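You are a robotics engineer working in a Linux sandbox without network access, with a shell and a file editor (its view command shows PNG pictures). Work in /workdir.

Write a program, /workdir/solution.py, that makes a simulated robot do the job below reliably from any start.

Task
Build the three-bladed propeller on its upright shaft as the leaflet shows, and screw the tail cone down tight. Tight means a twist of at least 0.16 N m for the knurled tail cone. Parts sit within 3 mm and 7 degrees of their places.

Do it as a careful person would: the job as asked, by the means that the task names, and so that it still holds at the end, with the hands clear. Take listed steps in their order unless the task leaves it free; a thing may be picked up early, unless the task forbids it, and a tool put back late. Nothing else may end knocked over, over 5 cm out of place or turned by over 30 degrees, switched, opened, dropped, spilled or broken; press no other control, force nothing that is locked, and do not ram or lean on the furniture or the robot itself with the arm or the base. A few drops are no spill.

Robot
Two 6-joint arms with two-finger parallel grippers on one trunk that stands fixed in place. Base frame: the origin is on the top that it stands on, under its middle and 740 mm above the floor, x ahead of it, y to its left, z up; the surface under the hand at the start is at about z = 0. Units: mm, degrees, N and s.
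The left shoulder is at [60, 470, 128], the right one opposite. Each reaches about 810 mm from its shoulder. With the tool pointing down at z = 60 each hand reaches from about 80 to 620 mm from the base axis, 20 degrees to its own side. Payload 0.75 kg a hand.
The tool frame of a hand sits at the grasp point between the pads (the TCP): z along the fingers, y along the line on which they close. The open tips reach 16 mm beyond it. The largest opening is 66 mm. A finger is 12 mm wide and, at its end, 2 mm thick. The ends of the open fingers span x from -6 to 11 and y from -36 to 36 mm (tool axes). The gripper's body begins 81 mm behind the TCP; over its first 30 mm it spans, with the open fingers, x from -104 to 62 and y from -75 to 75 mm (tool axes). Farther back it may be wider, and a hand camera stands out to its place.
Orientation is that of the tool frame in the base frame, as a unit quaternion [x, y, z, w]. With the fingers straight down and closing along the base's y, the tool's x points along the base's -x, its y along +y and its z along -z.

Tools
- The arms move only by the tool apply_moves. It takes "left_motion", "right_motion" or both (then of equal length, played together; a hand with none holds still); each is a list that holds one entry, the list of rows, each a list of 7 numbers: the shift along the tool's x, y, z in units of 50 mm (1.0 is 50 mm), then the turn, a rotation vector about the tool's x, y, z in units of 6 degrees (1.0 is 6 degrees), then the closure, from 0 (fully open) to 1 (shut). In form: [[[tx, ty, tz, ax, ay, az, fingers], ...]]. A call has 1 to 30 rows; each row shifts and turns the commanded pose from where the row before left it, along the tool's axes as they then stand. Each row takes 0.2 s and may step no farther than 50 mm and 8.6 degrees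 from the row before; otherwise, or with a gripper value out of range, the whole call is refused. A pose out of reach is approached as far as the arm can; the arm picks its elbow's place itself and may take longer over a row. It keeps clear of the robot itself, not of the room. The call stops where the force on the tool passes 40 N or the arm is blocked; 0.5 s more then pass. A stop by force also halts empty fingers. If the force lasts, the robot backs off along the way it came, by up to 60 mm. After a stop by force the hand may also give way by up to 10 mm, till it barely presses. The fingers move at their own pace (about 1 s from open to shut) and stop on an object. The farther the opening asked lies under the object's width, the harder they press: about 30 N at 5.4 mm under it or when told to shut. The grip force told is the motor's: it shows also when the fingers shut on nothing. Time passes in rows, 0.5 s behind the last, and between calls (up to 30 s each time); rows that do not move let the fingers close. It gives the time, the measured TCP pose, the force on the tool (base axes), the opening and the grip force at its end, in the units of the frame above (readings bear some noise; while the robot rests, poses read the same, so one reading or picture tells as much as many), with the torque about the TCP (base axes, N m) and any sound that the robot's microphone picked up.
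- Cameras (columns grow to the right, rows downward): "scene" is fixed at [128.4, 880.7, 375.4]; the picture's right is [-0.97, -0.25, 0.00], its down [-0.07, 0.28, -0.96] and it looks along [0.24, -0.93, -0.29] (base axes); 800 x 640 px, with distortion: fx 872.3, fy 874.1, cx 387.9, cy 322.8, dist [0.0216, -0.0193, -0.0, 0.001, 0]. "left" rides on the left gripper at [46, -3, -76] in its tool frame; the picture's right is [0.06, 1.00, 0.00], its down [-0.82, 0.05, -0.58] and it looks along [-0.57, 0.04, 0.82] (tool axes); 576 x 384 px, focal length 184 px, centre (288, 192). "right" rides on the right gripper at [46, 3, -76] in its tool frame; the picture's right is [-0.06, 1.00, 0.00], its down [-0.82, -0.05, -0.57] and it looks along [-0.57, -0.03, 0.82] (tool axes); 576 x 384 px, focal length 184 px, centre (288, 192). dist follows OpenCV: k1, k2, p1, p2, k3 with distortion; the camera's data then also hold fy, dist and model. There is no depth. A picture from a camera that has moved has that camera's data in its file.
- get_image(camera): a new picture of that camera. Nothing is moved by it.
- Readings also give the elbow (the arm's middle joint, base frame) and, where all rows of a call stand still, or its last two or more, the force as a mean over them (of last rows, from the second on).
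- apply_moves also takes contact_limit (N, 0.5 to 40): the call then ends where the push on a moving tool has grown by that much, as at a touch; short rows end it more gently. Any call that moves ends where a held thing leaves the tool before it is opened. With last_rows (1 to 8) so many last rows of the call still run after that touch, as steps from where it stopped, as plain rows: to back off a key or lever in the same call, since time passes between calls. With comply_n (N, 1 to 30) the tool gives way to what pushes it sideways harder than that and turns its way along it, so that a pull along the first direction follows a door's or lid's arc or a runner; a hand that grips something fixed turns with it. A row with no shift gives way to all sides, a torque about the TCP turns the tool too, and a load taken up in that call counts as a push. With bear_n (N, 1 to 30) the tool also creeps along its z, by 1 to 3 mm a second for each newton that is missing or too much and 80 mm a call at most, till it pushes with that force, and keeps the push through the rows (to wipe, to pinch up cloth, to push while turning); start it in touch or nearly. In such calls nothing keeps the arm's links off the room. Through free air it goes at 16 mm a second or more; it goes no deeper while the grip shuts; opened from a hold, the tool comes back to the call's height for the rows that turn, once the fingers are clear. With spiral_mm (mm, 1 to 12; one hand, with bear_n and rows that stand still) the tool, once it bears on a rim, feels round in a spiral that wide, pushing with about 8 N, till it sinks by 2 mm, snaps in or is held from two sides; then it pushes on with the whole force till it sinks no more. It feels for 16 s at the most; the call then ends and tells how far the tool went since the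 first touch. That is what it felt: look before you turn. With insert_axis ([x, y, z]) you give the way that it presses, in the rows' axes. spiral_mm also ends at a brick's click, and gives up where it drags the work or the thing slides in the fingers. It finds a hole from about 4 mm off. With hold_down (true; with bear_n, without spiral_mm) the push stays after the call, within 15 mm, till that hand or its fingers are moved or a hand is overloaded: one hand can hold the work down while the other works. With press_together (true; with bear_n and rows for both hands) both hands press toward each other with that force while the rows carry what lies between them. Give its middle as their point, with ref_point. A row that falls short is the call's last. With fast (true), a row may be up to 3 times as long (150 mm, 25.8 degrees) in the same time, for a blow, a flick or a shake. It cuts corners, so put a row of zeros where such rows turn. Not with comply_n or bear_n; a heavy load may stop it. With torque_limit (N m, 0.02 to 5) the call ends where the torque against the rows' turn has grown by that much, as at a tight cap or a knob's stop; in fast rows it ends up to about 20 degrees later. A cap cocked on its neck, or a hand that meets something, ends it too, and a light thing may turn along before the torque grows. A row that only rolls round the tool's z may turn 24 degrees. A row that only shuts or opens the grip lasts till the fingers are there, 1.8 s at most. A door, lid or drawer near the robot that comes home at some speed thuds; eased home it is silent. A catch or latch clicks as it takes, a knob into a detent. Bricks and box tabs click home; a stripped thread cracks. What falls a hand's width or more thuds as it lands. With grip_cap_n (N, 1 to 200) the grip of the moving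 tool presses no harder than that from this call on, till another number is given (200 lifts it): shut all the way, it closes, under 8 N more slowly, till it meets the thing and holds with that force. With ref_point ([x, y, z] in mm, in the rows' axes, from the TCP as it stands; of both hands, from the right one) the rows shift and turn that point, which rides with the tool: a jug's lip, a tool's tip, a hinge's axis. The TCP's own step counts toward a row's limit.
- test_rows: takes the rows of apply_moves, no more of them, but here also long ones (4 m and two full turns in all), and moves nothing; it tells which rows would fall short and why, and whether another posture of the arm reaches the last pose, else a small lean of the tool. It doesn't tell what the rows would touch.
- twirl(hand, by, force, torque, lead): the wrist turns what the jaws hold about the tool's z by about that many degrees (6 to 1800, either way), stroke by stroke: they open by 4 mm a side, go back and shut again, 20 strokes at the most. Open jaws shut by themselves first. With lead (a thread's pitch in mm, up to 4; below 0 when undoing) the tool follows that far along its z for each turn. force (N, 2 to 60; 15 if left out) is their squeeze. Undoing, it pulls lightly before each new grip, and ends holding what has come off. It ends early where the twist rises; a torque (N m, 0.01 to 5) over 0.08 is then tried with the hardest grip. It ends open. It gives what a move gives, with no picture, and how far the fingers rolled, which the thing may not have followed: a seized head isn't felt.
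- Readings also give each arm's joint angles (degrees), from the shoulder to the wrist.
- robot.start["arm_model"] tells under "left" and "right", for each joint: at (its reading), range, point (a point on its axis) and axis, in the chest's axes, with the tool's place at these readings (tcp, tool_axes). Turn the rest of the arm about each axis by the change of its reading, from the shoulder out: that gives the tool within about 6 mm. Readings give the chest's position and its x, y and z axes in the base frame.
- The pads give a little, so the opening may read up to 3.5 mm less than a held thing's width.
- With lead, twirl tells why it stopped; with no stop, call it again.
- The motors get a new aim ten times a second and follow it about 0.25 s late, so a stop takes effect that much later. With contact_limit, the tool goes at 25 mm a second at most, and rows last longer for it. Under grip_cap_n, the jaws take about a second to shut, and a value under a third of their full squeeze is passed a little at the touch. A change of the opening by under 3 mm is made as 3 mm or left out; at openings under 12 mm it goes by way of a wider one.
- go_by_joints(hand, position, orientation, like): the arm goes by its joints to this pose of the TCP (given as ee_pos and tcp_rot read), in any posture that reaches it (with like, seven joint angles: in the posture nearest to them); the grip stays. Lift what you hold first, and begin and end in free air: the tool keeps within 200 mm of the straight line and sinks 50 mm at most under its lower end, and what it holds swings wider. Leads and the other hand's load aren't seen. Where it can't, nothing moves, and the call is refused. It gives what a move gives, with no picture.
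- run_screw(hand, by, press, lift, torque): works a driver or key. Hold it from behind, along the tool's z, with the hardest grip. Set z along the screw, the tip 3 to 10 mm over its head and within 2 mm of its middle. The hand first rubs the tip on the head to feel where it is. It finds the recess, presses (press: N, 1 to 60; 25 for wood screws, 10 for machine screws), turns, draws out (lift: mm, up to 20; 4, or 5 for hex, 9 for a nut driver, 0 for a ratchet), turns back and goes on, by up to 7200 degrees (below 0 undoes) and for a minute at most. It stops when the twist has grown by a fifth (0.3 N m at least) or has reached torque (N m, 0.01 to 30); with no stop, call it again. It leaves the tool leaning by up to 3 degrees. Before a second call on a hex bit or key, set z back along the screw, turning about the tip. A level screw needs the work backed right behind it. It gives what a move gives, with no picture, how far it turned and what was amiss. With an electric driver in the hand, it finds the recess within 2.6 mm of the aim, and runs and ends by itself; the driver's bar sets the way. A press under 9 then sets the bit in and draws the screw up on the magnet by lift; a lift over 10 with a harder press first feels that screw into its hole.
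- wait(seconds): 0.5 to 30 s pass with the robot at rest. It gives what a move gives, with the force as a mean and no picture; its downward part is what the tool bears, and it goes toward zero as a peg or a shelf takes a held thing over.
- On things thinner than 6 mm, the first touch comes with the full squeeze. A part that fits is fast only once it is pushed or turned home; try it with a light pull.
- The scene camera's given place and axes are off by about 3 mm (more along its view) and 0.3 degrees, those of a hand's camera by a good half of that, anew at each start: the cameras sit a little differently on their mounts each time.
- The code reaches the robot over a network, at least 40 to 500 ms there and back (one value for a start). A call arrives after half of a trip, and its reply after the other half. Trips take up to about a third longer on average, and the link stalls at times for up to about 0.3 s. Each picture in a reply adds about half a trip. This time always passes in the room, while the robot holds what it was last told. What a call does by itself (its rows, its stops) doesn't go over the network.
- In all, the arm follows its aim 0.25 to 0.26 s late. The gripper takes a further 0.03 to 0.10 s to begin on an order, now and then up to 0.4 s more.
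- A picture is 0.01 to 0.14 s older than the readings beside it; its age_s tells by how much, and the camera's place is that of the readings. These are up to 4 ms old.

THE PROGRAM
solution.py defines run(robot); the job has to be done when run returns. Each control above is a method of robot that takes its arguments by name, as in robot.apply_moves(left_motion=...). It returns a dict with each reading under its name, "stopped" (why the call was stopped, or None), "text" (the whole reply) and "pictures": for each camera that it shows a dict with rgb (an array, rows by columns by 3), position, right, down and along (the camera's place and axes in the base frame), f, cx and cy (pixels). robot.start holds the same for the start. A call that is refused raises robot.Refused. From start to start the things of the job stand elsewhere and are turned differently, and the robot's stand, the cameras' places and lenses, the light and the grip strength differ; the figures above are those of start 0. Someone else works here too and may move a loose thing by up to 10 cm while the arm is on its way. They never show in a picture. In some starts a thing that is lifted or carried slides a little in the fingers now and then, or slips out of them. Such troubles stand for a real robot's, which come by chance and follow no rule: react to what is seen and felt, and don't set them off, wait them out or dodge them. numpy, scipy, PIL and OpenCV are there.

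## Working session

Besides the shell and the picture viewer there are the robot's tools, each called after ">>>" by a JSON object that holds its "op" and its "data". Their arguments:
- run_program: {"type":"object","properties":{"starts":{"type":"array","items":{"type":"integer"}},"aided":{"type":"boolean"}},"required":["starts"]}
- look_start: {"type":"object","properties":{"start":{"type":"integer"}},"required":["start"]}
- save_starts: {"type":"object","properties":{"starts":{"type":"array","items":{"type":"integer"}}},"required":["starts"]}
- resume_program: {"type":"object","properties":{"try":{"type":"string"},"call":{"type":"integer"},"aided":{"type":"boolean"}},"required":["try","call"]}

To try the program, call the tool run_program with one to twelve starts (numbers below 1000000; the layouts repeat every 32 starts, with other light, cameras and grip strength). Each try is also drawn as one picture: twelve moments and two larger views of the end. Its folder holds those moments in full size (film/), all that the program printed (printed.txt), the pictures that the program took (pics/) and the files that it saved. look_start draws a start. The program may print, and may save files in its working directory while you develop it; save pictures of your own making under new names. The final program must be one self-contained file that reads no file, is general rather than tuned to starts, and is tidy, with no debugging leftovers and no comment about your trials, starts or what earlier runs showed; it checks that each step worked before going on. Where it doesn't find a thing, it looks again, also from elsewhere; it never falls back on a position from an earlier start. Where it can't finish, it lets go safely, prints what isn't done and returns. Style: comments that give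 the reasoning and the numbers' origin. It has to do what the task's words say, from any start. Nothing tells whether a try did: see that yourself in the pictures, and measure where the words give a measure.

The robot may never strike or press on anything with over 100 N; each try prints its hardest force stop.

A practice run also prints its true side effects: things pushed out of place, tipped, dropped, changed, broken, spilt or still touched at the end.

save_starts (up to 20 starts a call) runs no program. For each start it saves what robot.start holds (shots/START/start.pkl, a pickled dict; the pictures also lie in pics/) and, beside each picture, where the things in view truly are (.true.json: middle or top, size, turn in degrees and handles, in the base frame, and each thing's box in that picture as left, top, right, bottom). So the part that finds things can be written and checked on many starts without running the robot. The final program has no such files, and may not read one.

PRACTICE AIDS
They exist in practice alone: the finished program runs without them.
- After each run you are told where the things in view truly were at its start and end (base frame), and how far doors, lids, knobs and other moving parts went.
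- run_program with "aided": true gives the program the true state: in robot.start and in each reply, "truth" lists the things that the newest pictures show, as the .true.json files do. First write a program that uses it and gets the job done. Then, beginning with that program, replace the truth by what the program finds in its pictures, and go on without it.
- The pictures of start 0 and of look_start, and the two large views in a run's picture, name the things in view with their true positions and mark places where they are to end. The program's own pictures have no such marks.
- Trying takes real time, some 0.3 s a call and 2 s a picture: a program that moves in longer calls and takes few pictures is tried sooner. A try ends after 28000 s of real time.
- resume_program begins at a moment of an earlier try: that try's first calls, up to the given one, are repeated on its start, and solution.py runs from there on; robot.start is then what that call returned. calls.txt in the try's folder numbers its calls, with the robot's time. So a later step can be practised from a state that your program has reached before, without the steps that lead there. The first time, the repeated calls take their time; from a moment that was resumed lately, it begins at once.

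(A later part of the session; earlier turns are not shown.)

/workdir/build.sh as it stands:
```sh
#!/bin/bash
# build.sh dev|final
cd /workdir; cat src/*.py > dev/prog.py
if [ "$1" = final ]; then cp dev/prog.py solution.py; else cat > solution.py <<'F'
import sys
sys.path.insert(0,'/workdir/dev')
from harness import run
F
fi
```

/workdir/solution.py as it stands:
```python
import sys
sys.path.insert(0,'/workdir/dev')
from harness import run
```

```bash
cd /workdir && cat src/d_plan.py; ls runs/042_start5/ck_* runs/042_start6/ck_* runs/042_start8/ck_*
```

```text
# ---------------------------------------------------------------------------- planning

class Grips:
    """The ways to hold one kind of part, as tool poses in its axes.

    The fingertips reach one of the depths beyond the point at height z on the part's
    axis; the shallower ones hold less well. The hand spins about that axis, tilts about
    the closing line and may come from another side. half is half the width held. A part
    that the pads straighten as they shut can be approached askew by one of the slants.
    Each degree beyond the first of the tilts costs tilt_cost.
    """

    def __init__(self, half, z, depths, spins, tilts, symmetries, sides=(0,), slants=(0,),
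                 axis=TIP_MIDDLE, tilt_cost=0):
        ways = list(itertools.product(depths, spins, tilts, sides))
        self.half, self.point, self.symmetries = half, (0, 0, z), symmetries
        self.poses = np.array([shift(z=z) @ turn(0, side) @ turn(2, spin) @ turn(1, tilt) @ DOWN
                               @ shift(-TIP_MIDDLE if tilt else -axis, 0, depth - TIP)
                               for depth, spin, tilt, side in ways])
        self.costs = np.array([.8 * (depths[0] - depth) + tilt_cost * abs(tilt - tilts[0])
                               for depth, _, tilt, _ in ways])
        self.approaches = np.concatenate([symmetries @ turn(0, slant) for slant in slants])
        self.approach_costs = np.repeat((np.array(slants) / 11) ** 2, len(symmetries))


ROUND, THIRDS = turn(2, np.arange(0, 360, 10)), turn(2, (0, 120, 240))
GRIPS = {
    'bearing': Grips(10.9, 18, (7, 3), (0,), range(-110, 111, 10), ROUND),
    'washer': Grips(16, 2, (6.5, 4, 1.5), (0,), range(-40, 41, 10), ROUND),
    'dowelled half': Grips(26, 7, (4.5,), range(0, 120, 10), range(-30, 31, 10), THIRDS),
    # Deeper fingers would land on the hub beside the root. From the side, the root can
    # only be taken to a better place.
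    'vane': Grips(8, 0, (1.4, -2.2), (0, 180), range(-30, 31, 10), turn(0, (0, 180)),
                  sides=(0, 90), slants=(0, -12, 12, -24, 24)),
    # The fingers have to come down between the blades.
    'toothed half': Grips(26, 10, (6,), (2, 62), range(-30, 31, 10), THIRDS),
    # The cone is screwed on about the tool's z, so its axis has to lie there.
    'cone': Grips(16, 8.5, (6, 2.5), (0,), range(-130, 131, 10), ROUND, axis=.5),
}
GRIPS['vane'].costs += GRIPS['vane'].poses[:, 0, 0] > 0  # the blade would hide the hub
# A part that has fallen upside down is taken with the hand leaning as far as its housing
# lets it, some 42 degrees, and then left with the hand leaning far the other way.
FROM_BELOW = range(-130, -181, -5)
UPTURNED = {
    'bearing': Grips(16, 2.5, (6,), (0,), FROM_BELOW, ROUND, tilt_cost=.1),
    'dowelled half': Grips(26, 7, (4.5,), range(0, 120, 15), FROM_BELOW, THIRDS, tilt_cost=.4),
    'toothed half': Grips(26, 10, (5,), range(0, 120, 15), FROM_BELOW, THIRDS, tilt_cost=.4),
}
# How parts rest on a flat top when they don't stand.
LYING = {'vane': turn(1, 9) @ turn(0, -16), 'bearing': turn(1, 103), 'cone': turn(1, 106)}
SPARE, NARROW = 6.5, 3  # the gap between an open finger and the part; where room is short
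BACK_OFF = 45  # the hand pauses this far before a part, which its camera then sees well
DETOUR = 5  # the cost of setting a part down and taking it anew


def tightness(room):
    """The cost of having only this much room (mm) around the hand. The soft arm gives way
    to what it brushes, so that is left as a last resort."""
    return np.where(room > -2, 6 * ramp(room, 8, 1) ** 2 + 24 * ramp(room, 1, -2), np.inf)


def opening(bench, part, pose, points):
    """The cost of getting the fingers round a part between these points, and the gap
    that they should leave on either side of it."""
    options = []
    for spare, cost in ((SPARE, 0), (NARROW, 2)):
        if not options or options[0][0] > cost:
            room = bench.elbowroom(pose, part.ways.half + spare, points)
            options.append((cost + tightness(room), spare))
    return min(options)


def rate(bench, arm, part, places, grips=None, rise=0, extras=0, seated=False):
    """For each grip, the least cost of holding the part at one of the places, and that
    place. rise is how far the part has to come down to it; without, it is picked there."""
    ways = part.ways
    grips = ways.poses if grips is None else grips
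    poses = places[None] @ grips[:, None]
    lean = angle_between(poses[..., :3, 2], -UP)
    costs = np.where(lean < 62, (lean / 33) ** 2 + extras, np.inf)
    some = poses[np.isfinite(costs)]
    joints = arm.joints_at(some)
    away = arm.joints_at(shift(z=rise) @ some if rise else some @ shift(z=-BACK_OFF))
    strain = np.maximum(bench.strain(arm, joints), bench.strain(arm, away))
    strain[abs(joints - away).max(-1) > 40] = np.inf  # the wrist would flip on the way
    winding = abs(joints[:, 5] - arm.joints[5]) / 400  # tips the scales between equals
    costs[np.isfinite(costs)] += (strain + winding
                                  + tightness(bench.headroom(some, ways.half + SPARE)))
    points = bench.obstacles(but=[part, *(bench.stack if seated else ())])
    points = points[length(points - places[0, :3, 3]) < 260]
    best, chosen = np.full(len(grips), np.inf), np.zeros(len(grips), int)
    for i, row in enumerate(costs):
        for j in np.argsort(row):
            if row[j] >= best[i]:
                break
            cost = row[j] + opening(bench, part, poses[i, j], points)[0]
            if cost < best[i]:
                best[i], chosen[i] = cost, j
    return best, places[chosen]


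def rate_seats(bench, arm, part, seats, grips=None):
    ways = part.ways
    places = np.concatenate([seat @ ways.symmetries for seat in seats])
    rise = SHAFT_TOP + 12 - seats[0][2, 3]
    costs, places = rate(bench, arm, part, places, grips, rise, seated=True)
    if part.kind == 'cone':
        grips = ways.poses if grips is None else grips
        costs[angle_between(grips[:, :3, 2], -UP) > 9] = np.inf
    return costs, places


def rate_rest(bench, arm, part, rest, grips=None):
    """Rates setting the part down at a resting pose. Let go within 25 degrees of
    upright, the cone and the bearing right themselves: they topple only beyond 48. A
    vane that is let go on the edge of its blade falls flat."""
    symmetries = part.ways.symmetries
    axis, leans = 1, (0,)
    if part.kind in ('cone', 'bearing') and rest[2, 2] > .99:
        leans = (0, -8, 8, -16, 16, -24, 24)
    elif part.kind == 'vane':
        axis, leans = 0, (0, -20, 20, -40)
    places = np.concatenate([shift(z=16 * abs(np.sin(lean * DEG))) @ rest @ symmetries
                             @ turn(axis, lean) for lean in leans])
    extras = np.repeat((np.array(leans) / 14) ** 2, len(symmetries))
    return rate(bench, arm, part, places, grips, 40, extras)


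def free_spots(bench, part):
    """Two free spots that both arms reach, and one that is handy for each arm. Near the
    block they are best, as the camera finds its landmarks there."""
    grid = np.stack(np.mgrid[110:480:10, -300:301:10, 0:1], -1).reshape(-1, 3).astype(float)
    radius = 50 if part.kind == 'vane' else 32
    under = bench.ground(grid[:, None] + lathe([(radius, 0)], 12))
    room = np.minimum(KDTree(bench.obstacles([part], rims=False)[:, :2]).query(grid[:, :2])[0],
                      bench.before_leaflet(grid) - 60) - radius
    room[(np.ptp(under, axis=1) > 0) | (under[:, 0] > BOARD_TOP) | (room < 4)
         | (abs(grid[:, 1] - bench.board[1, 3]) > BOARD_Y[1])] = -np.inf
    reaches = [length((grid - at)[:, :2]) for at in SHOULDERS.values()]
    shared = np.maximum(np.max(reaches, 0) - 520, 0)
    remote = np.maximum(length(grid - bench.block[:3, 3]) - 140, 0)
    spots = []
    for stretch in (shared, shared, *(abs(reach - 430) for reach in reaches)):
        worth = np.minimum(room, 35) - stretch / 3 - remote / 4
        if np.isfinite(worth.max()):
            spots.append(grid[worth.argmax()])
            room[length(grid - spots[-1]) < 60] = -np.inf
    if not spots:
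        raise Trouble(f'there is no room to set the {part.kind} down')
    return spots


def resting_places(bench, part, attitudes=None):
    """Poses in which the part can be left; by default those in which it lies still."""
    if attitudes is None:
        attitudes = [np.eye(4)] * (part.kind != 'vane')
        if 'half' in part.kind:
            attitudes = turn(2, (0, 30, 60, 90))
        elif part.kind in LYING:
            attitudes += [turn(2, heading) @ LYING[part.kind] for heading in range(0, 360, 30)]
    return [bench.let_down(part.kind, shift(*spot - carry(A, part.shape.middle)) @ A)
            for spot in free_spots(bench, part) for A in attitudes]


class Plan:
    """An arm takes a part with a grip, which is the tool's pose in the part's axes."""

    def __init__(self, cost, arm, part, grip):
        self.cost, self.arm, self.part, self.grip = cost, arm, part, grip

    @property
    def goal(self):
        return self.part.pose @ self.grip


class Planner:
    """Finds the cheapest way of a part to a seat. Where no one grip does it all, the part
    is handed to the other arm, turned or stood up by way of one or two rests."""

    def __init__(self, bench, arms, part, seats):
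        self.bench, self.arms, self.part, self.seats = bench, arms, part, seats

    def picking(self, pose):
        """Per arm and grip: the cost of picking the part up, and the tool's pose for it."""
        ways = self.part.ways
        costs, places = zip(*(rate(self.bench, arm, self.part, pose @ ways.approaches,
                                   extras=ways.approach_costs) for arm in self.arms))
        return np.array(costs) + ways.costs, np.array(places) @ ways.poses

    def seating(self):
        return np.array([rate_seats(self.bench, arm, self.part, self.seats)[0]
                         for arm in self.arms])

    def detours(self):
        """The rests, the cost from each on, and per rest, arm and grip the cost by way of it."""
        rests = resting_places(self.bench, self.part)
        picks = np.array([self.picking(rest)[0] for rest in rests])
        puts = DETOUR + np.array([[rate_rest(self.bench, arm, self.part, rest)[0]
                                   for arm in self.arms] for rest in rests])
        onward = (picks + self.seating).min((1, 2))
        onward = np.minimum(onward, (picks + (puts + onward[:, None, None]).min(0)).min((1, 2)))
        return rests, onward, puts + onward[:, None, None]

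    def pick(self, arms):
        """The best way for one of these arms to take the part from where it lies."""
        first, goals = self.picking(self.part.pose)
        first[[arm not in arms for arm in self.arms]] = np.inf
        for arm, goal in self.part.mishaps:  # a way like one that has failed costs more
            which = self.arms.index(arm)
            apart = length(goals[which, :, :3, 1:3] - goal[:3, 1:3]).sum(1)
            first[which] += 4 * np.exp(-(apart / .4) ** 2)
        totals = first if self.part.upturned else first + self.seating
        if totals.min() > DETOUR + 2 and np.isfinite(first.min()) and not self.part.upturned:
            totals = np.minimum(totals, first + self.detours[2].min(0))
        which, grip = np.unravel_index(totals.argmin(), totals.shape)
        return Plan(totals.min(), self.arms[which], self.part,
                    invert(self.part.pose) @ goals[which, grip])

    def allowed_pick(self, arm):
        """The arm's best way that the robot allows, or None."""
        for _ in range(12):
            plan = self.pick([arm])
            if not np.isfinite(plan.cost):
                break
            if arm.allowed(plan.goal):
                return plan
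        return None

    def rest(self, arm):
        """Where the arm should leave the part that it holds; None if it can seat it."""
        grip = invert(self.part.in_hand)[None]
        seating = rate_seats(self.bench, arm, self.part, self.seats, grip)[0][0]
        if seating < DETOUR + 4:
            return None
        rests, onward, _ = self.detours
        costs = DETOUR + np.minimum(onward, 100) + [
            rate_rest(self.bench, arm, self.part, rest, grip)[0][0] for rest in rests]
        if seating <= costs.min() + 3 and np.isfinite(seating):
            return None
        if not np.isfinite(costs.min()):
            raise Trouble(f'no way to set the {self.part.kind} down')
        return rests[costs.argmin()]


runs/042_start5/ck_124.pkl
runs/042_start5/ck_132.pkl
runs/042_start5/ck_166.pkl
runs/042_start5/ck_174.pkl
runs/042_start5/ck_208.pkl
runs/042_start5/ck_216.pkl
runs/042_start5/ck_250.pkl
runs/042_start5/ck_258.pkl
runs/042_start5/ck_26.pkl
runs/042_start5/ck_292.pkl
runs/042_start5/ck_300.pkl
runs/042_start5/ck_334.pkl
runs/042_start5/ck_342.pkl
runs/042_start5/ck_376.pkl
runs/042_start5/ck_47.pkl
runs/042_start5/ck_82.pkl
runs/042_start5/ck_90.pkl
runs/042_start6/ck_118.pkl
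runs/042_start6/ck_136.pkl
runs/042_start6/ck_171.pkl
runs/042_start6/ck_214.pkl
runs/042_start6/ck_232.pkl
runs/042_start6/ck_26.pkl
runs/042_start6/ck_267.pkl
runs/042_start6/ck_276.pkl
runs/042_start6/ck_312.pkl
runs/042_start6/ck_346.pkl
runs/042_start6/ck_355.pkl
runs/042_start6/ck_389.pkl
runs/042_start6/ck_395.pkl
runs/042_start6/ck_429.pkl
runs/042_start6/ck_438.pkl
runs/042_start6/ck_44.pkl
runs/042_start6/ck_472.pkl
runs/042_start6/ck_506.pkl
runs/042_start6/ck_515.pkl
runs/042_start6/ck_549.pkl
runs/042_start6/ck_79.pkl
runs/042_start8/ck_125.pkl
runs/042_start8/ck_146.pkl
runs/042_start8/ck_181.pkl
runs/042_start8/ck_232.pkl
runs/042_start8/ck_251.pkl
runs/042_start8/ck_26.pkl
runs/042_start8/ck_286.pkl
runs/042_start8/ck_319.pkl
runs/042_start8/ck_327.pkl
runs/042_start8/ck_360.pkl
runs/042_start8/ck_369.pkl
runs/042_start8/ck_403.pkl
runs/042_start8/ck_411.pkl
runs/042_start8/ck_444.pkl
runs/042_start8/ck_45.pkl
runs/042_start8/ck_477.pkl
runs/042_start8/ck_485.pkl
runs/042_start8/ck_519.pkl
runs/042_start8/ck_552.pkl
runs/042_start8/ck_80.pkl
```

```bash
cd /workdir && ./build.sh dev && echo "042_start5 82" > dev/resume.txt && echo washer > dev/until && awk -F'[][ ]' '$2>=40 && $2<=95' runs/042_start5/log.txt | cut -c1-200
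```

```text
[42 99s] grip left 0 -> 10.4 26.3
[44 99s] gauge 0.71 [ 6.   0.2 26.1] [0. 0. 0.]
[44 99s] picked True lean 10 grip 9
[44 99s] start_on
[46 108s] DROP ('bearing', 0) [328. -19. 163.]
[47 110s] TROUBLE dropped on purpose
[47 110s] RECOVER bearing 0
[47 110s] CHECKPOINT 47 recover
[57 110s] on_stack bearing 0.12 [ 0.4 -0.  34.7 -0.5 -0.8 -0.1]
[57 110s] stack []
[82 110s] stock board [326. -19.] leaflet [  0.  541.6]
[82 110s]     vane 1.14 [ 216.1 -267.7   15.6] tilt 26.3 xhead -2.3 zhead 87
[82 110s]     washer 1.12 [275.6 185.5  20. ] tilt 2.4 xhead 29.9 zhead 148
[82 110s]     vane 1.12 [ 394.3 -246.1   22.4] tilt 17.9 xhead 80.4 zhead 141
[82 110s]     toothed half 1.11 [467.4  -9.7  12.5] tilt 1.2 xhead -144.0 zhead 12
[82 110s]     bearing 1.04 [348.7  11.3  65.4] tilt 175.1 xhead 178.8 zhead -22
[82 110s]     vane 0.97 [223.3  93.4  19.2] tilt 13.0 xhead -85.7 zhead -158
[82 110s]     dowelled half 0.96 [365.9 111.   18.4] tilt 2.0 xhead -89.5 zhead -119
[82 110s]     cone 0.62 [499.2 -65.   18.3] tilt 84.7 xhead -110.4 zhead -106
[82 110s] CHECKPOINT 82 bearing
[90 110s] sight bearing 0.64 [348.6  11.4  65.9] tilt 179.1 xhead 179.8 zhead 86
[90 110s] TROUBLE no way to take the bearing
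[90 110s] RECOVER bearing 1
[90 110s] CHECKPOINT 90 recover
```

>>> {"op": "resume_program", "data": {"try": "042_start5", "call": 82}}

```text
start 5: the program ran to its end; ended at 403 s after 105 calls; force stops 0; side effects: none; picture: runs/043_start5/film.png
truly, at the start (base frame, mm): flanged stern bearing middle [363.0, 224.0, 26.0], turned 176.0 degrees; red thrust washer middle [270.0, 180.0, 22.0], turned -90.0 degrees; dowelled hub half middle [360.0, 105.0, 29.0], turned -90.0 degrees; propeller vane middle [241.0, -275.0, 15.0], turned -2.0 degrees; propeller vane middle [219.0, 58.0, 17.0], turned -86.0 degrees; propeller vane middle [394.0, -222.0, 18.0], turned 81.0 degrees; toothed hub half middle [462.0, -15.0, 22.0], turned -19.0 degrees; knurled tail cone middle [491.0, -93.0, 14.0], turned -86.0 degrees; blue shaft block middle [320.0, -25.0, 64.0], turned -90.0 degrees; propeller board middle [345.0, -25.0, 18.0], turned -90.0 degrees; yellow duster middle [328.0, 456.0, 13.0], its own corners [[216.0, 380.0, 1.0], [433.0, 386.0, 1.0], [429.0, 541.0, 1.0], [228.0, 540.0, 1.0]], 40% lying open; propeller leaflet middle [630.0, -32.0, 133.0], turned -90.0 degrees
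truly, at the end (base frame, mm): flanged stern bearing middle [320.0, -25.0, 52.0], turned -87.0 degrees; red thrust washer middle [270.0, 180.0, 22.0], turned -90.0 degrees; dowelled hub half middle [360.0, 105.0, 29.0], turned -90.0 degrees; propeller vane middle [241.0, -275.0, 15.0], turned -2.0 degrees; propeller vane middle [219.0, 58.0, 17.0], turned -87.0 degrees; propeller vane middle [394.0, -222.0, 18.0], turned 81.0 degrees; toothed hub half middle [462.0, -15.0, 22.0], turned -19.0 degrees; knurled tail cone middle [491.0, -93.0, 14.0], turned -86.0 degrees; propeller leaflet middle [630.0, -32.0, 133.0], turned -90.0 degrees; blue shaft block middle [320.0, -25.0, 64.0], turned -90.0 degrees; propeller board middle [345.0, -25.0, 18.0], turned -90.0 degrees
Starting over on a part: the bearing lay upside down
ENOUGH
```

```bash
cd /workdir && cut -c1-180 runs/043_start5/log.txt; echo "042_start6 267" > dev/resume.txt; echo vane > dev/until
```

```text
[82 169s] CHECKPOINT 82 bearing
[84 169s] === PLAN bearing left cost 2.7 at [349.  11.  65.] lean 48 grip 130
[88 169s] sight bearing 0.94 [348.7  11.4  66.1] tilt 177.8 xhead -179.0 zhead -101
[89 169s] === PLAN bearing left cost 2.9 at [349.  11.  66.] lean 47 grip 135
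[96 193s] grip left 0 -> 15.7 26.0
[98 193s] gauge 0.87 [5.4 0.2 8.6] [0. 0. 0.]
[98 193s] picked True lean 47 grip 137
[98 193s] PUT ASIDE
[106 220s] TROUBLE the bearing lay upside down
[106 220s] RECOVER bearing 0
[106 220s] CHECKPOINT 106 recover
[114 220s] on_stack bearing 0.11 [-0.1 -0.3  1.9 -0.  -1.1  0.2]
[114 220s] stack []
[139 220s] stock board [326. -19.] leaflet [  0.  541.6]
[139 220s]     washer 1.13 [275.6 185.6  20.1] tilt 3.5 xhead 179.5 zhead 171
[139 220s]     vane 1.12 [ 216.2 -268.    15.4] tilt 26.4 xhead -2.0 zhead 88
[139 220s]     toothed half 1.12 [467.5  -9.6  12.3] tilt 1.0 xhead 100.3 zhead 9
[139 220s]     vane 1.10 [ 394.3 -246.1   22.6] tilt 17.9 xhead 80.4 zhead 141
[139 220s]     vane 0.98 [223.6  93.5  19.6] tilt 13.3 xhead -86.5 zhead -155
[139 220s]     dowelled half 0.96 [366.  110.5  17.7] tilt 1.5 xhead 150.2 zhead 143
[139 220s]     bearing 0.79 [293.9 100.4  29. ] tilt 102.1 xhead -26.5 zhead 176
[139 220s]     cone 0.62 [499.1 -72.9  15. ] tilt 97.4 xhead 96.8 zhead -99
[139 220s] CHECKPOINT 139 bearing
[141 220s] === PLAN bearing left cost 7.6 at [294. 100.  29.] lean 42 grip 60
[145 220s] sight bearing 0.88 [294.3 100.4  27.8] tilt 102.9 xhead 6.7 zhead 176
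[146 220s] === PLAN bearing left cost 9.2 at [294. 100.  28.] lean 44 grip 60
[153 333s] grip left 0 -> 10.55 26.0
[155 333s] gauge 0.53 [18.4  0.  19. ] [0. 0. 0.]
[155 333s] picked True lean 43 grip 60
[155 333s] start_on
[158 333s] gauge 0.70 [17.6  0.  19.8] [-0.4 -3.2  0.4]
[164 333s] gauge 0.70 [17.4  0.1 20.1] [-0.4 -3.4  0.5]
[164 333s] miss [ 0.4 -1.  83.1  0.1  0.3 -0.1]
[168 333s] gauge 0.70 [17.3  0.  20.2] [-0.4 -3.4  0.5]
[168 333s] miss [ 0.2 -0.4 81.3  0.5  0.2 -0.1]
[169 366s] miss [-0.3  0.  81.1  0.7  0.4 -0.2]
[170 367s] miss [-0.6  0.1 77.9  0.8  0.7 -0.2]
[171 369s] miss [-1.7 -0.6 71.4  1.3  1.4 -0.1]
[172 369s] gauge 0.70 [17.3  0.  20.3] [-0.4 -3.3  0.5]
[172 369s] miss [-1.6 -0.8 71.2  1.3  1.2 -0.1]
[173 372s] miss [-2.3 -1.4 48.4 -0.1  0.6  0.2]
[174 372s] gauge 0.61 [17.8  0.1 19.8] [-0.4 -1.9  0.5]
[174 372s] miss [-1.8 -1.3 48.2  0.8 -0.7  0.2]
[175 379s] miss [-1.8 -1.1  0.9 -0.3 -0.1  0.1]
[176 379s] locate left False play [0. 0. 0. 0. 0. 0.]
[176 379s] gauge 0.64 [17.6  0.1 19.9] [-0.3 -3.2  0.4]
[176 379s] miss [-1.8 -1.2  0.8 -1.1  0.9  0.2]
[184 379s] on_stack bearing 0.72 [-0.1 -0.7  1.4 -3.3 -0.4  0.2]
[184 379s] stack [('bear', True)]
[187 403s] wall 289.53599286079407 robot 246.53764533996582 cpu 44.398496524
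```

View /workdir/runs/043_start5/film.png

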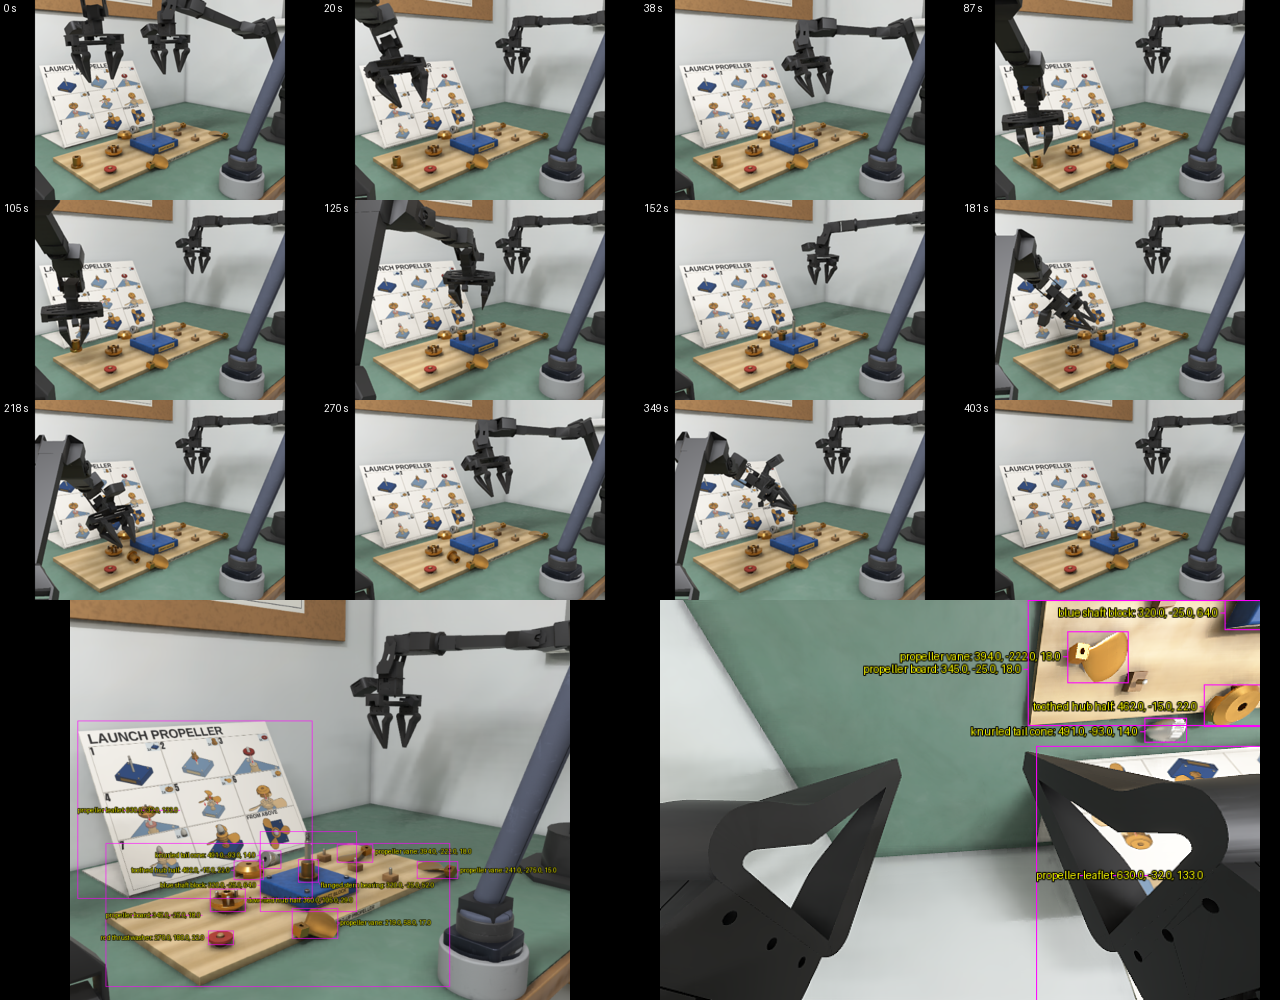

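>>> {"op": "resume_program", "data": {"try": "042_start6", "call": 267}}

```text
start 6: the program ran to its end; ended at 682 s after 100 calls; force stops 0; side effects: none; picture: runs/044_start6/film.png
truly, at the start (base frame, mm): flanged stern bearing middle [297.0, 342.0, 26.0], turned 5.0 degrees; red thrust washer middle [270.0, 280.0, 22.0], turned -90.0 degrees; dowelled hub half middle [464.0, 301.0, 23.0], turned -101.0 degrees; propeller vane middle [195.0, -86.0, 9.0], turned 64.0 degrees; propeller vane middle [336.0, -152.0, 18.0], turned -106.0 degrees; propeller vane middle [452.0, -118.0, 18.0], turned 72.0 degrees; toothed hub half middle [484.0, 30.0, 18.0], turned -2.0 degrees; knurled tail cone middle [418.0, 156.0, 26.0], turned -79.0 degrees; blue shaft block middle [320.0, 75.0, 64.0], turned -90.0 degrees; propeller board middle [345.0, 75.0, 18.0], turned -90.0 degrees; yellow duster middle [328.0, 556.0, 13.0], its own corners [[216.0, 480.0, 1.0], [433.0, 486.0, 1.0], [429.0, 641.0, 1.0], [228.0, 640.0, 1.0]], 40% lying open; propeller leaflet middle [628.0, 94.0, 133.0], turned -91.0 degrees
truly, at the end (base frame, mm): flanged stern bearing middle [320.0, 75.0, 52.0], turned -16.0 degrees; dowelled hub half middle [320.0, 75.0, 81.0], turned 149.0 degrees; propeller vane middle [194.0, -86.0, 9.0], turned 65.0 degrees; propeller vane middle [336.0, -152.0, 18.0], turned -106.0 degrees; propeller vane middle [452.0, -118.0, 18.0], turned 72.0 degrees; toothed hub half middle [484.0, 30.0, 18.0], turned -2.0 degrees; knurled tail cone middle [418.0, 155.0, 26.0], turned -79.0 degrees; yellow duster middle [328.0, 556.0, 13.0], its own corners [[216.0, 480.0, 1.0], [433.0, 486.0, 1.0], [429.0, 641.0, 1.0], [228.0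, 640.0, 1.0]], 40% lying open; propeller leaflet middle [628.0, 94.0, 133.0], turned -91.0 degrees; blue shaft block middle [320.0, 75.0, 64.0], turned -90.0 degrees; propeller board middle [345.0, 75.0, 18.0], turned -90.0 degrees
Starting over on a part: the dowelled half lay upside down
ENOUGH
```

```bash
cd /workdir && cut -c1-180 runs/044_start6/log.txt | grep -v -e miss -e gauge; echo "042_start8 319" > dev/resume.txt; echo vane > dev/until
```

```text
[267 482s] CHECKPOINT 267 dowelled half
[269 482s] === PLAN dowelled half left cost 2.9 at [374. 113.  61.] lean 51 grip 130
[273 482s] sight dowelled half 0.87 [374.7 113.3  60.6] tilt 176.7 xhead 75.2 zhead -127
[274 482s] === PLAN dowelled half left cost 4.4 at [375. 113.  61.] lean 48 grip 135
[281 503s] grip left 0 -> 25.85 25.1
[283 503s] picked True lean 48 grip 136
[283 503s] PUT ASIDE
[291 527s] TROUBLE the dowelled half lay upside down
[291 527s] RECOVER dowelled half 0
[291 527s] CHECKPOINT 291 recover
[299 527s] on_stack dowelled half 0.17 [-3.9 -0.5  8.4  3.9  9.  49.6]
[299 527s] stack []
[324 527s] stock board [333.  77.] leaflet [  0.03 543.58]
[324 527s]     vane 1.09 [ 454.8 -144.8   22.2] tilt 17.2 xhead 71.7 zhead 134
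[324 527s]     vane 1.01 [ 356.7 -122.    22.8] tilt 16.1 xhead -106.6 zhead -49
[324 527s]     toothed half 1.00 [492.6  31.6   8.4] tilt 21.5 xhead 116.2 zhead -2
[324 527s]     vane 0.93 [ 194.1 -111.7   10.5] tilt 43.3 xhead 64.6 zhead 151
[324 527s]     dowelled half 0.80 [154.6  63.8   1.4] tilt 0.7 xhead -9.7 zhead -51
[324 527s]     cone 0.74 [438.  173.9  31.5] tilt 107.2 xhead 65.2 zhead -112
[324 527s] CHECKPOINT 324 dowelled half
[326 527s] === PLAN dowelled half left cost 0.2 at [155.  64.   1.] lean 1 grip 0
[330 527s] sight dowelled half 1.04 [153.9  63.8   2.4] tilt 0.4 xhead -10.0 zhead 82
[331 527s] === PLAN dowelled half left cost 0.1 at [154.  64.   2.] lean 0 grip 0
[339 633s] grip left 0 -> 25.65 25.0
[341 633s] picked True lean 0 grip 1
[341 633s] start_on
[364 661s] hub -0.6 -> -90.6
[364 661s] on_stack dowelled half 0.66 [ 0.3 -0.5  1.1 -1.9 -0.8 -0.3]
[364 661s] stack [('dowe', True)]
[367 682s] wall 171.56321001052856 robot 127.72335839271545 cpu 45.055283589
```

View /workdir/runs/044_start6/film.png

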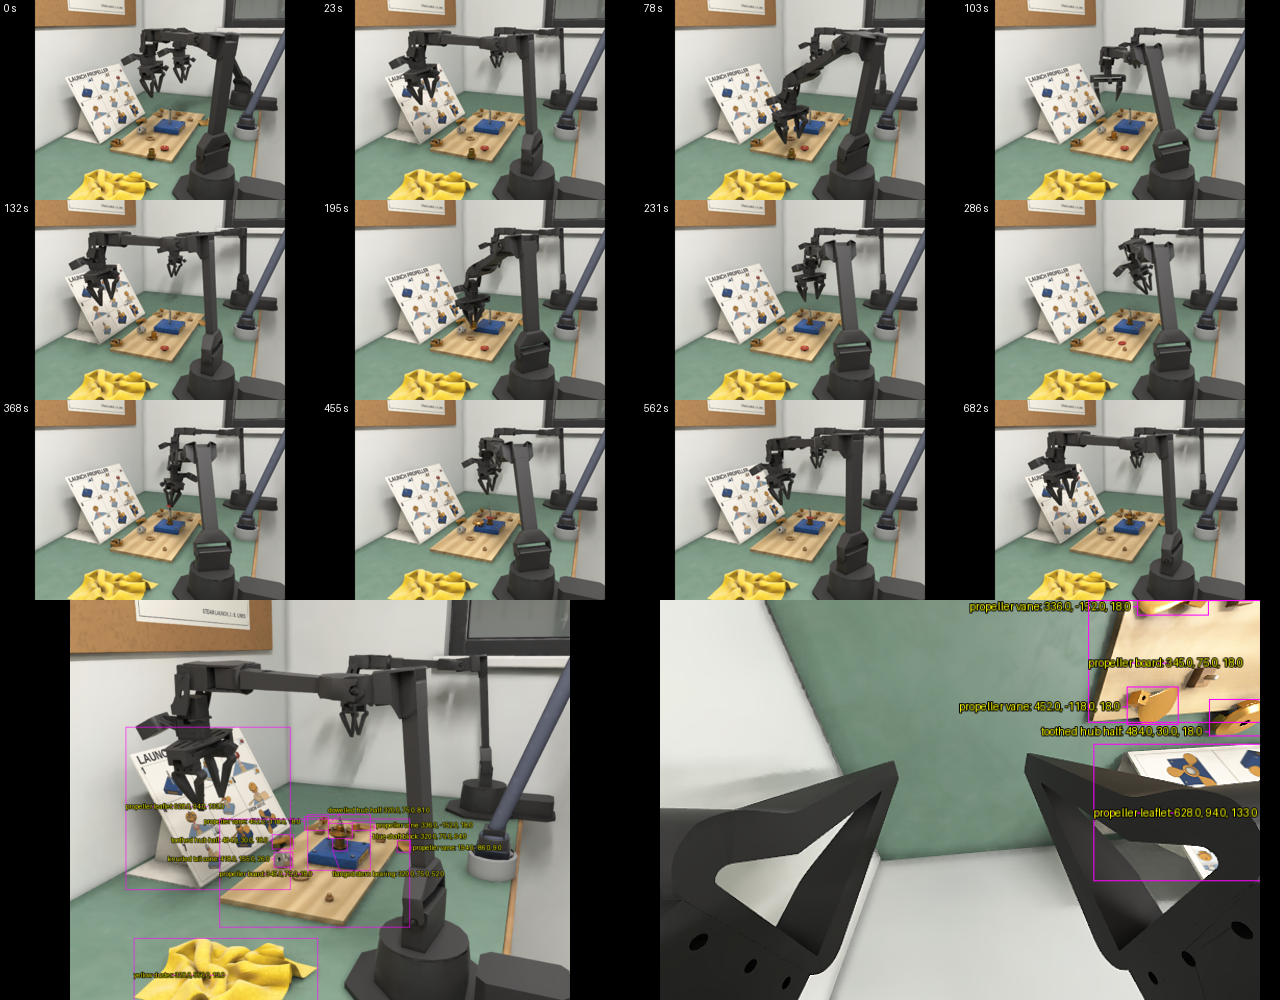

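>>> {"op": "resume_program", "data": {"try": "042_start8", "call": 319}}

```text
start 8: the program ran to its end; ended at 764 s after 107 calls; force stops 0; side effects: none; picture: runs/045_start8/film.png
truly, at the start (base frame, mm): flanged stern bearing middle [234.0, 284.0, 14.0], turned -1.0 degrees; red thrust washer middle [270.0, 180.0, 22.0], turned -90.0 degrees; dowelled hub half middle [366.0, 110.0, 29.0], turned -41.0 degrees; propeller vane middle [197.0, 52.0, 10.0], turned 62.0 degrees; propeller vane middle [343.0, -197.0, 30.0], turned -90.0 degrees; propeller vane middle [465.0, 152.0, 15.0], turned 20.0 degrees; toothed hub half middle [360.0, 190.0, 22.0], turned -90.0 degrees; knurled tail cone middle [492.0, 31.0, 14.0], turned 112.0 degrees; blue shaft block middle [320.0, -25.0, 64.0], turned -90.0 degrees; propeller board middle [345.0, -25.0, 18.0], turned -90.0 degrees; yellow duster middle [329.0, 456.0, 13.0], its own corners [[216.0, 380.0, 1.0], [433.0, 386.0, 1.0], [429.0, 541.0, 1.0], [228.0, 540.0, 1.0]], 40% lying open; propeller leaflet middle [625.0, -25.0, 133.0], turned -90.0 degrees
truly, at the end (base frame, mm): flanged stern bearing middle [320.0, -25.0, 52.0], turned -108.0 degrees; red thrust washer middle [320.0, -25.0, 68.0], turned -107.0 degrees; dowelled hub half middle [320.0, -25.0, 81.0], turned 30.0 degrees; propeller vane middle [196.0, 52.0, 9.0], turned 65.0 degrees; propeller vane middle [343.0, -197.0, 30.0], turned -90.0 degrees; propeller vane middle [466.0, 152.0, 15.0], turned 20.0 degrees; toothed hub half middle [360.0, 197.0, 22.0], turned -94.0 degrees; knurled tail cone middle [492.0, 31.0, 14.0], turned 112.0 degrees; yellow duster middle [329.0, 456.0, 13.0], its own corners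 [[216.0, 380.0, 1.0], [433.0, 386.0, 1.0], [429.0, 541.0, 1.0], [228.0, 540.0, 1.0]], 40% lying open; red tape gun middle [344.0, 729.0, 29.0], turned 10.0 degrees; propeller leaflet middle [625.0, -25.0, 133.0], turned -90.0 degrees; blue shaft block middle [320.0, -25.0, 64.0], turned -90.0 degrees; propeller board middle [345.0, -25.0, 18.0], turned -90.0 degrees
Starting over on a part: the dowelled half lay upside down
ENOUGH
```

```bash
cd /workdir && rm -f dev/until && cp -r src bak/c12a && awk 'length>100' src/*.py
./build.sh dev
```

```text
(no output)
```

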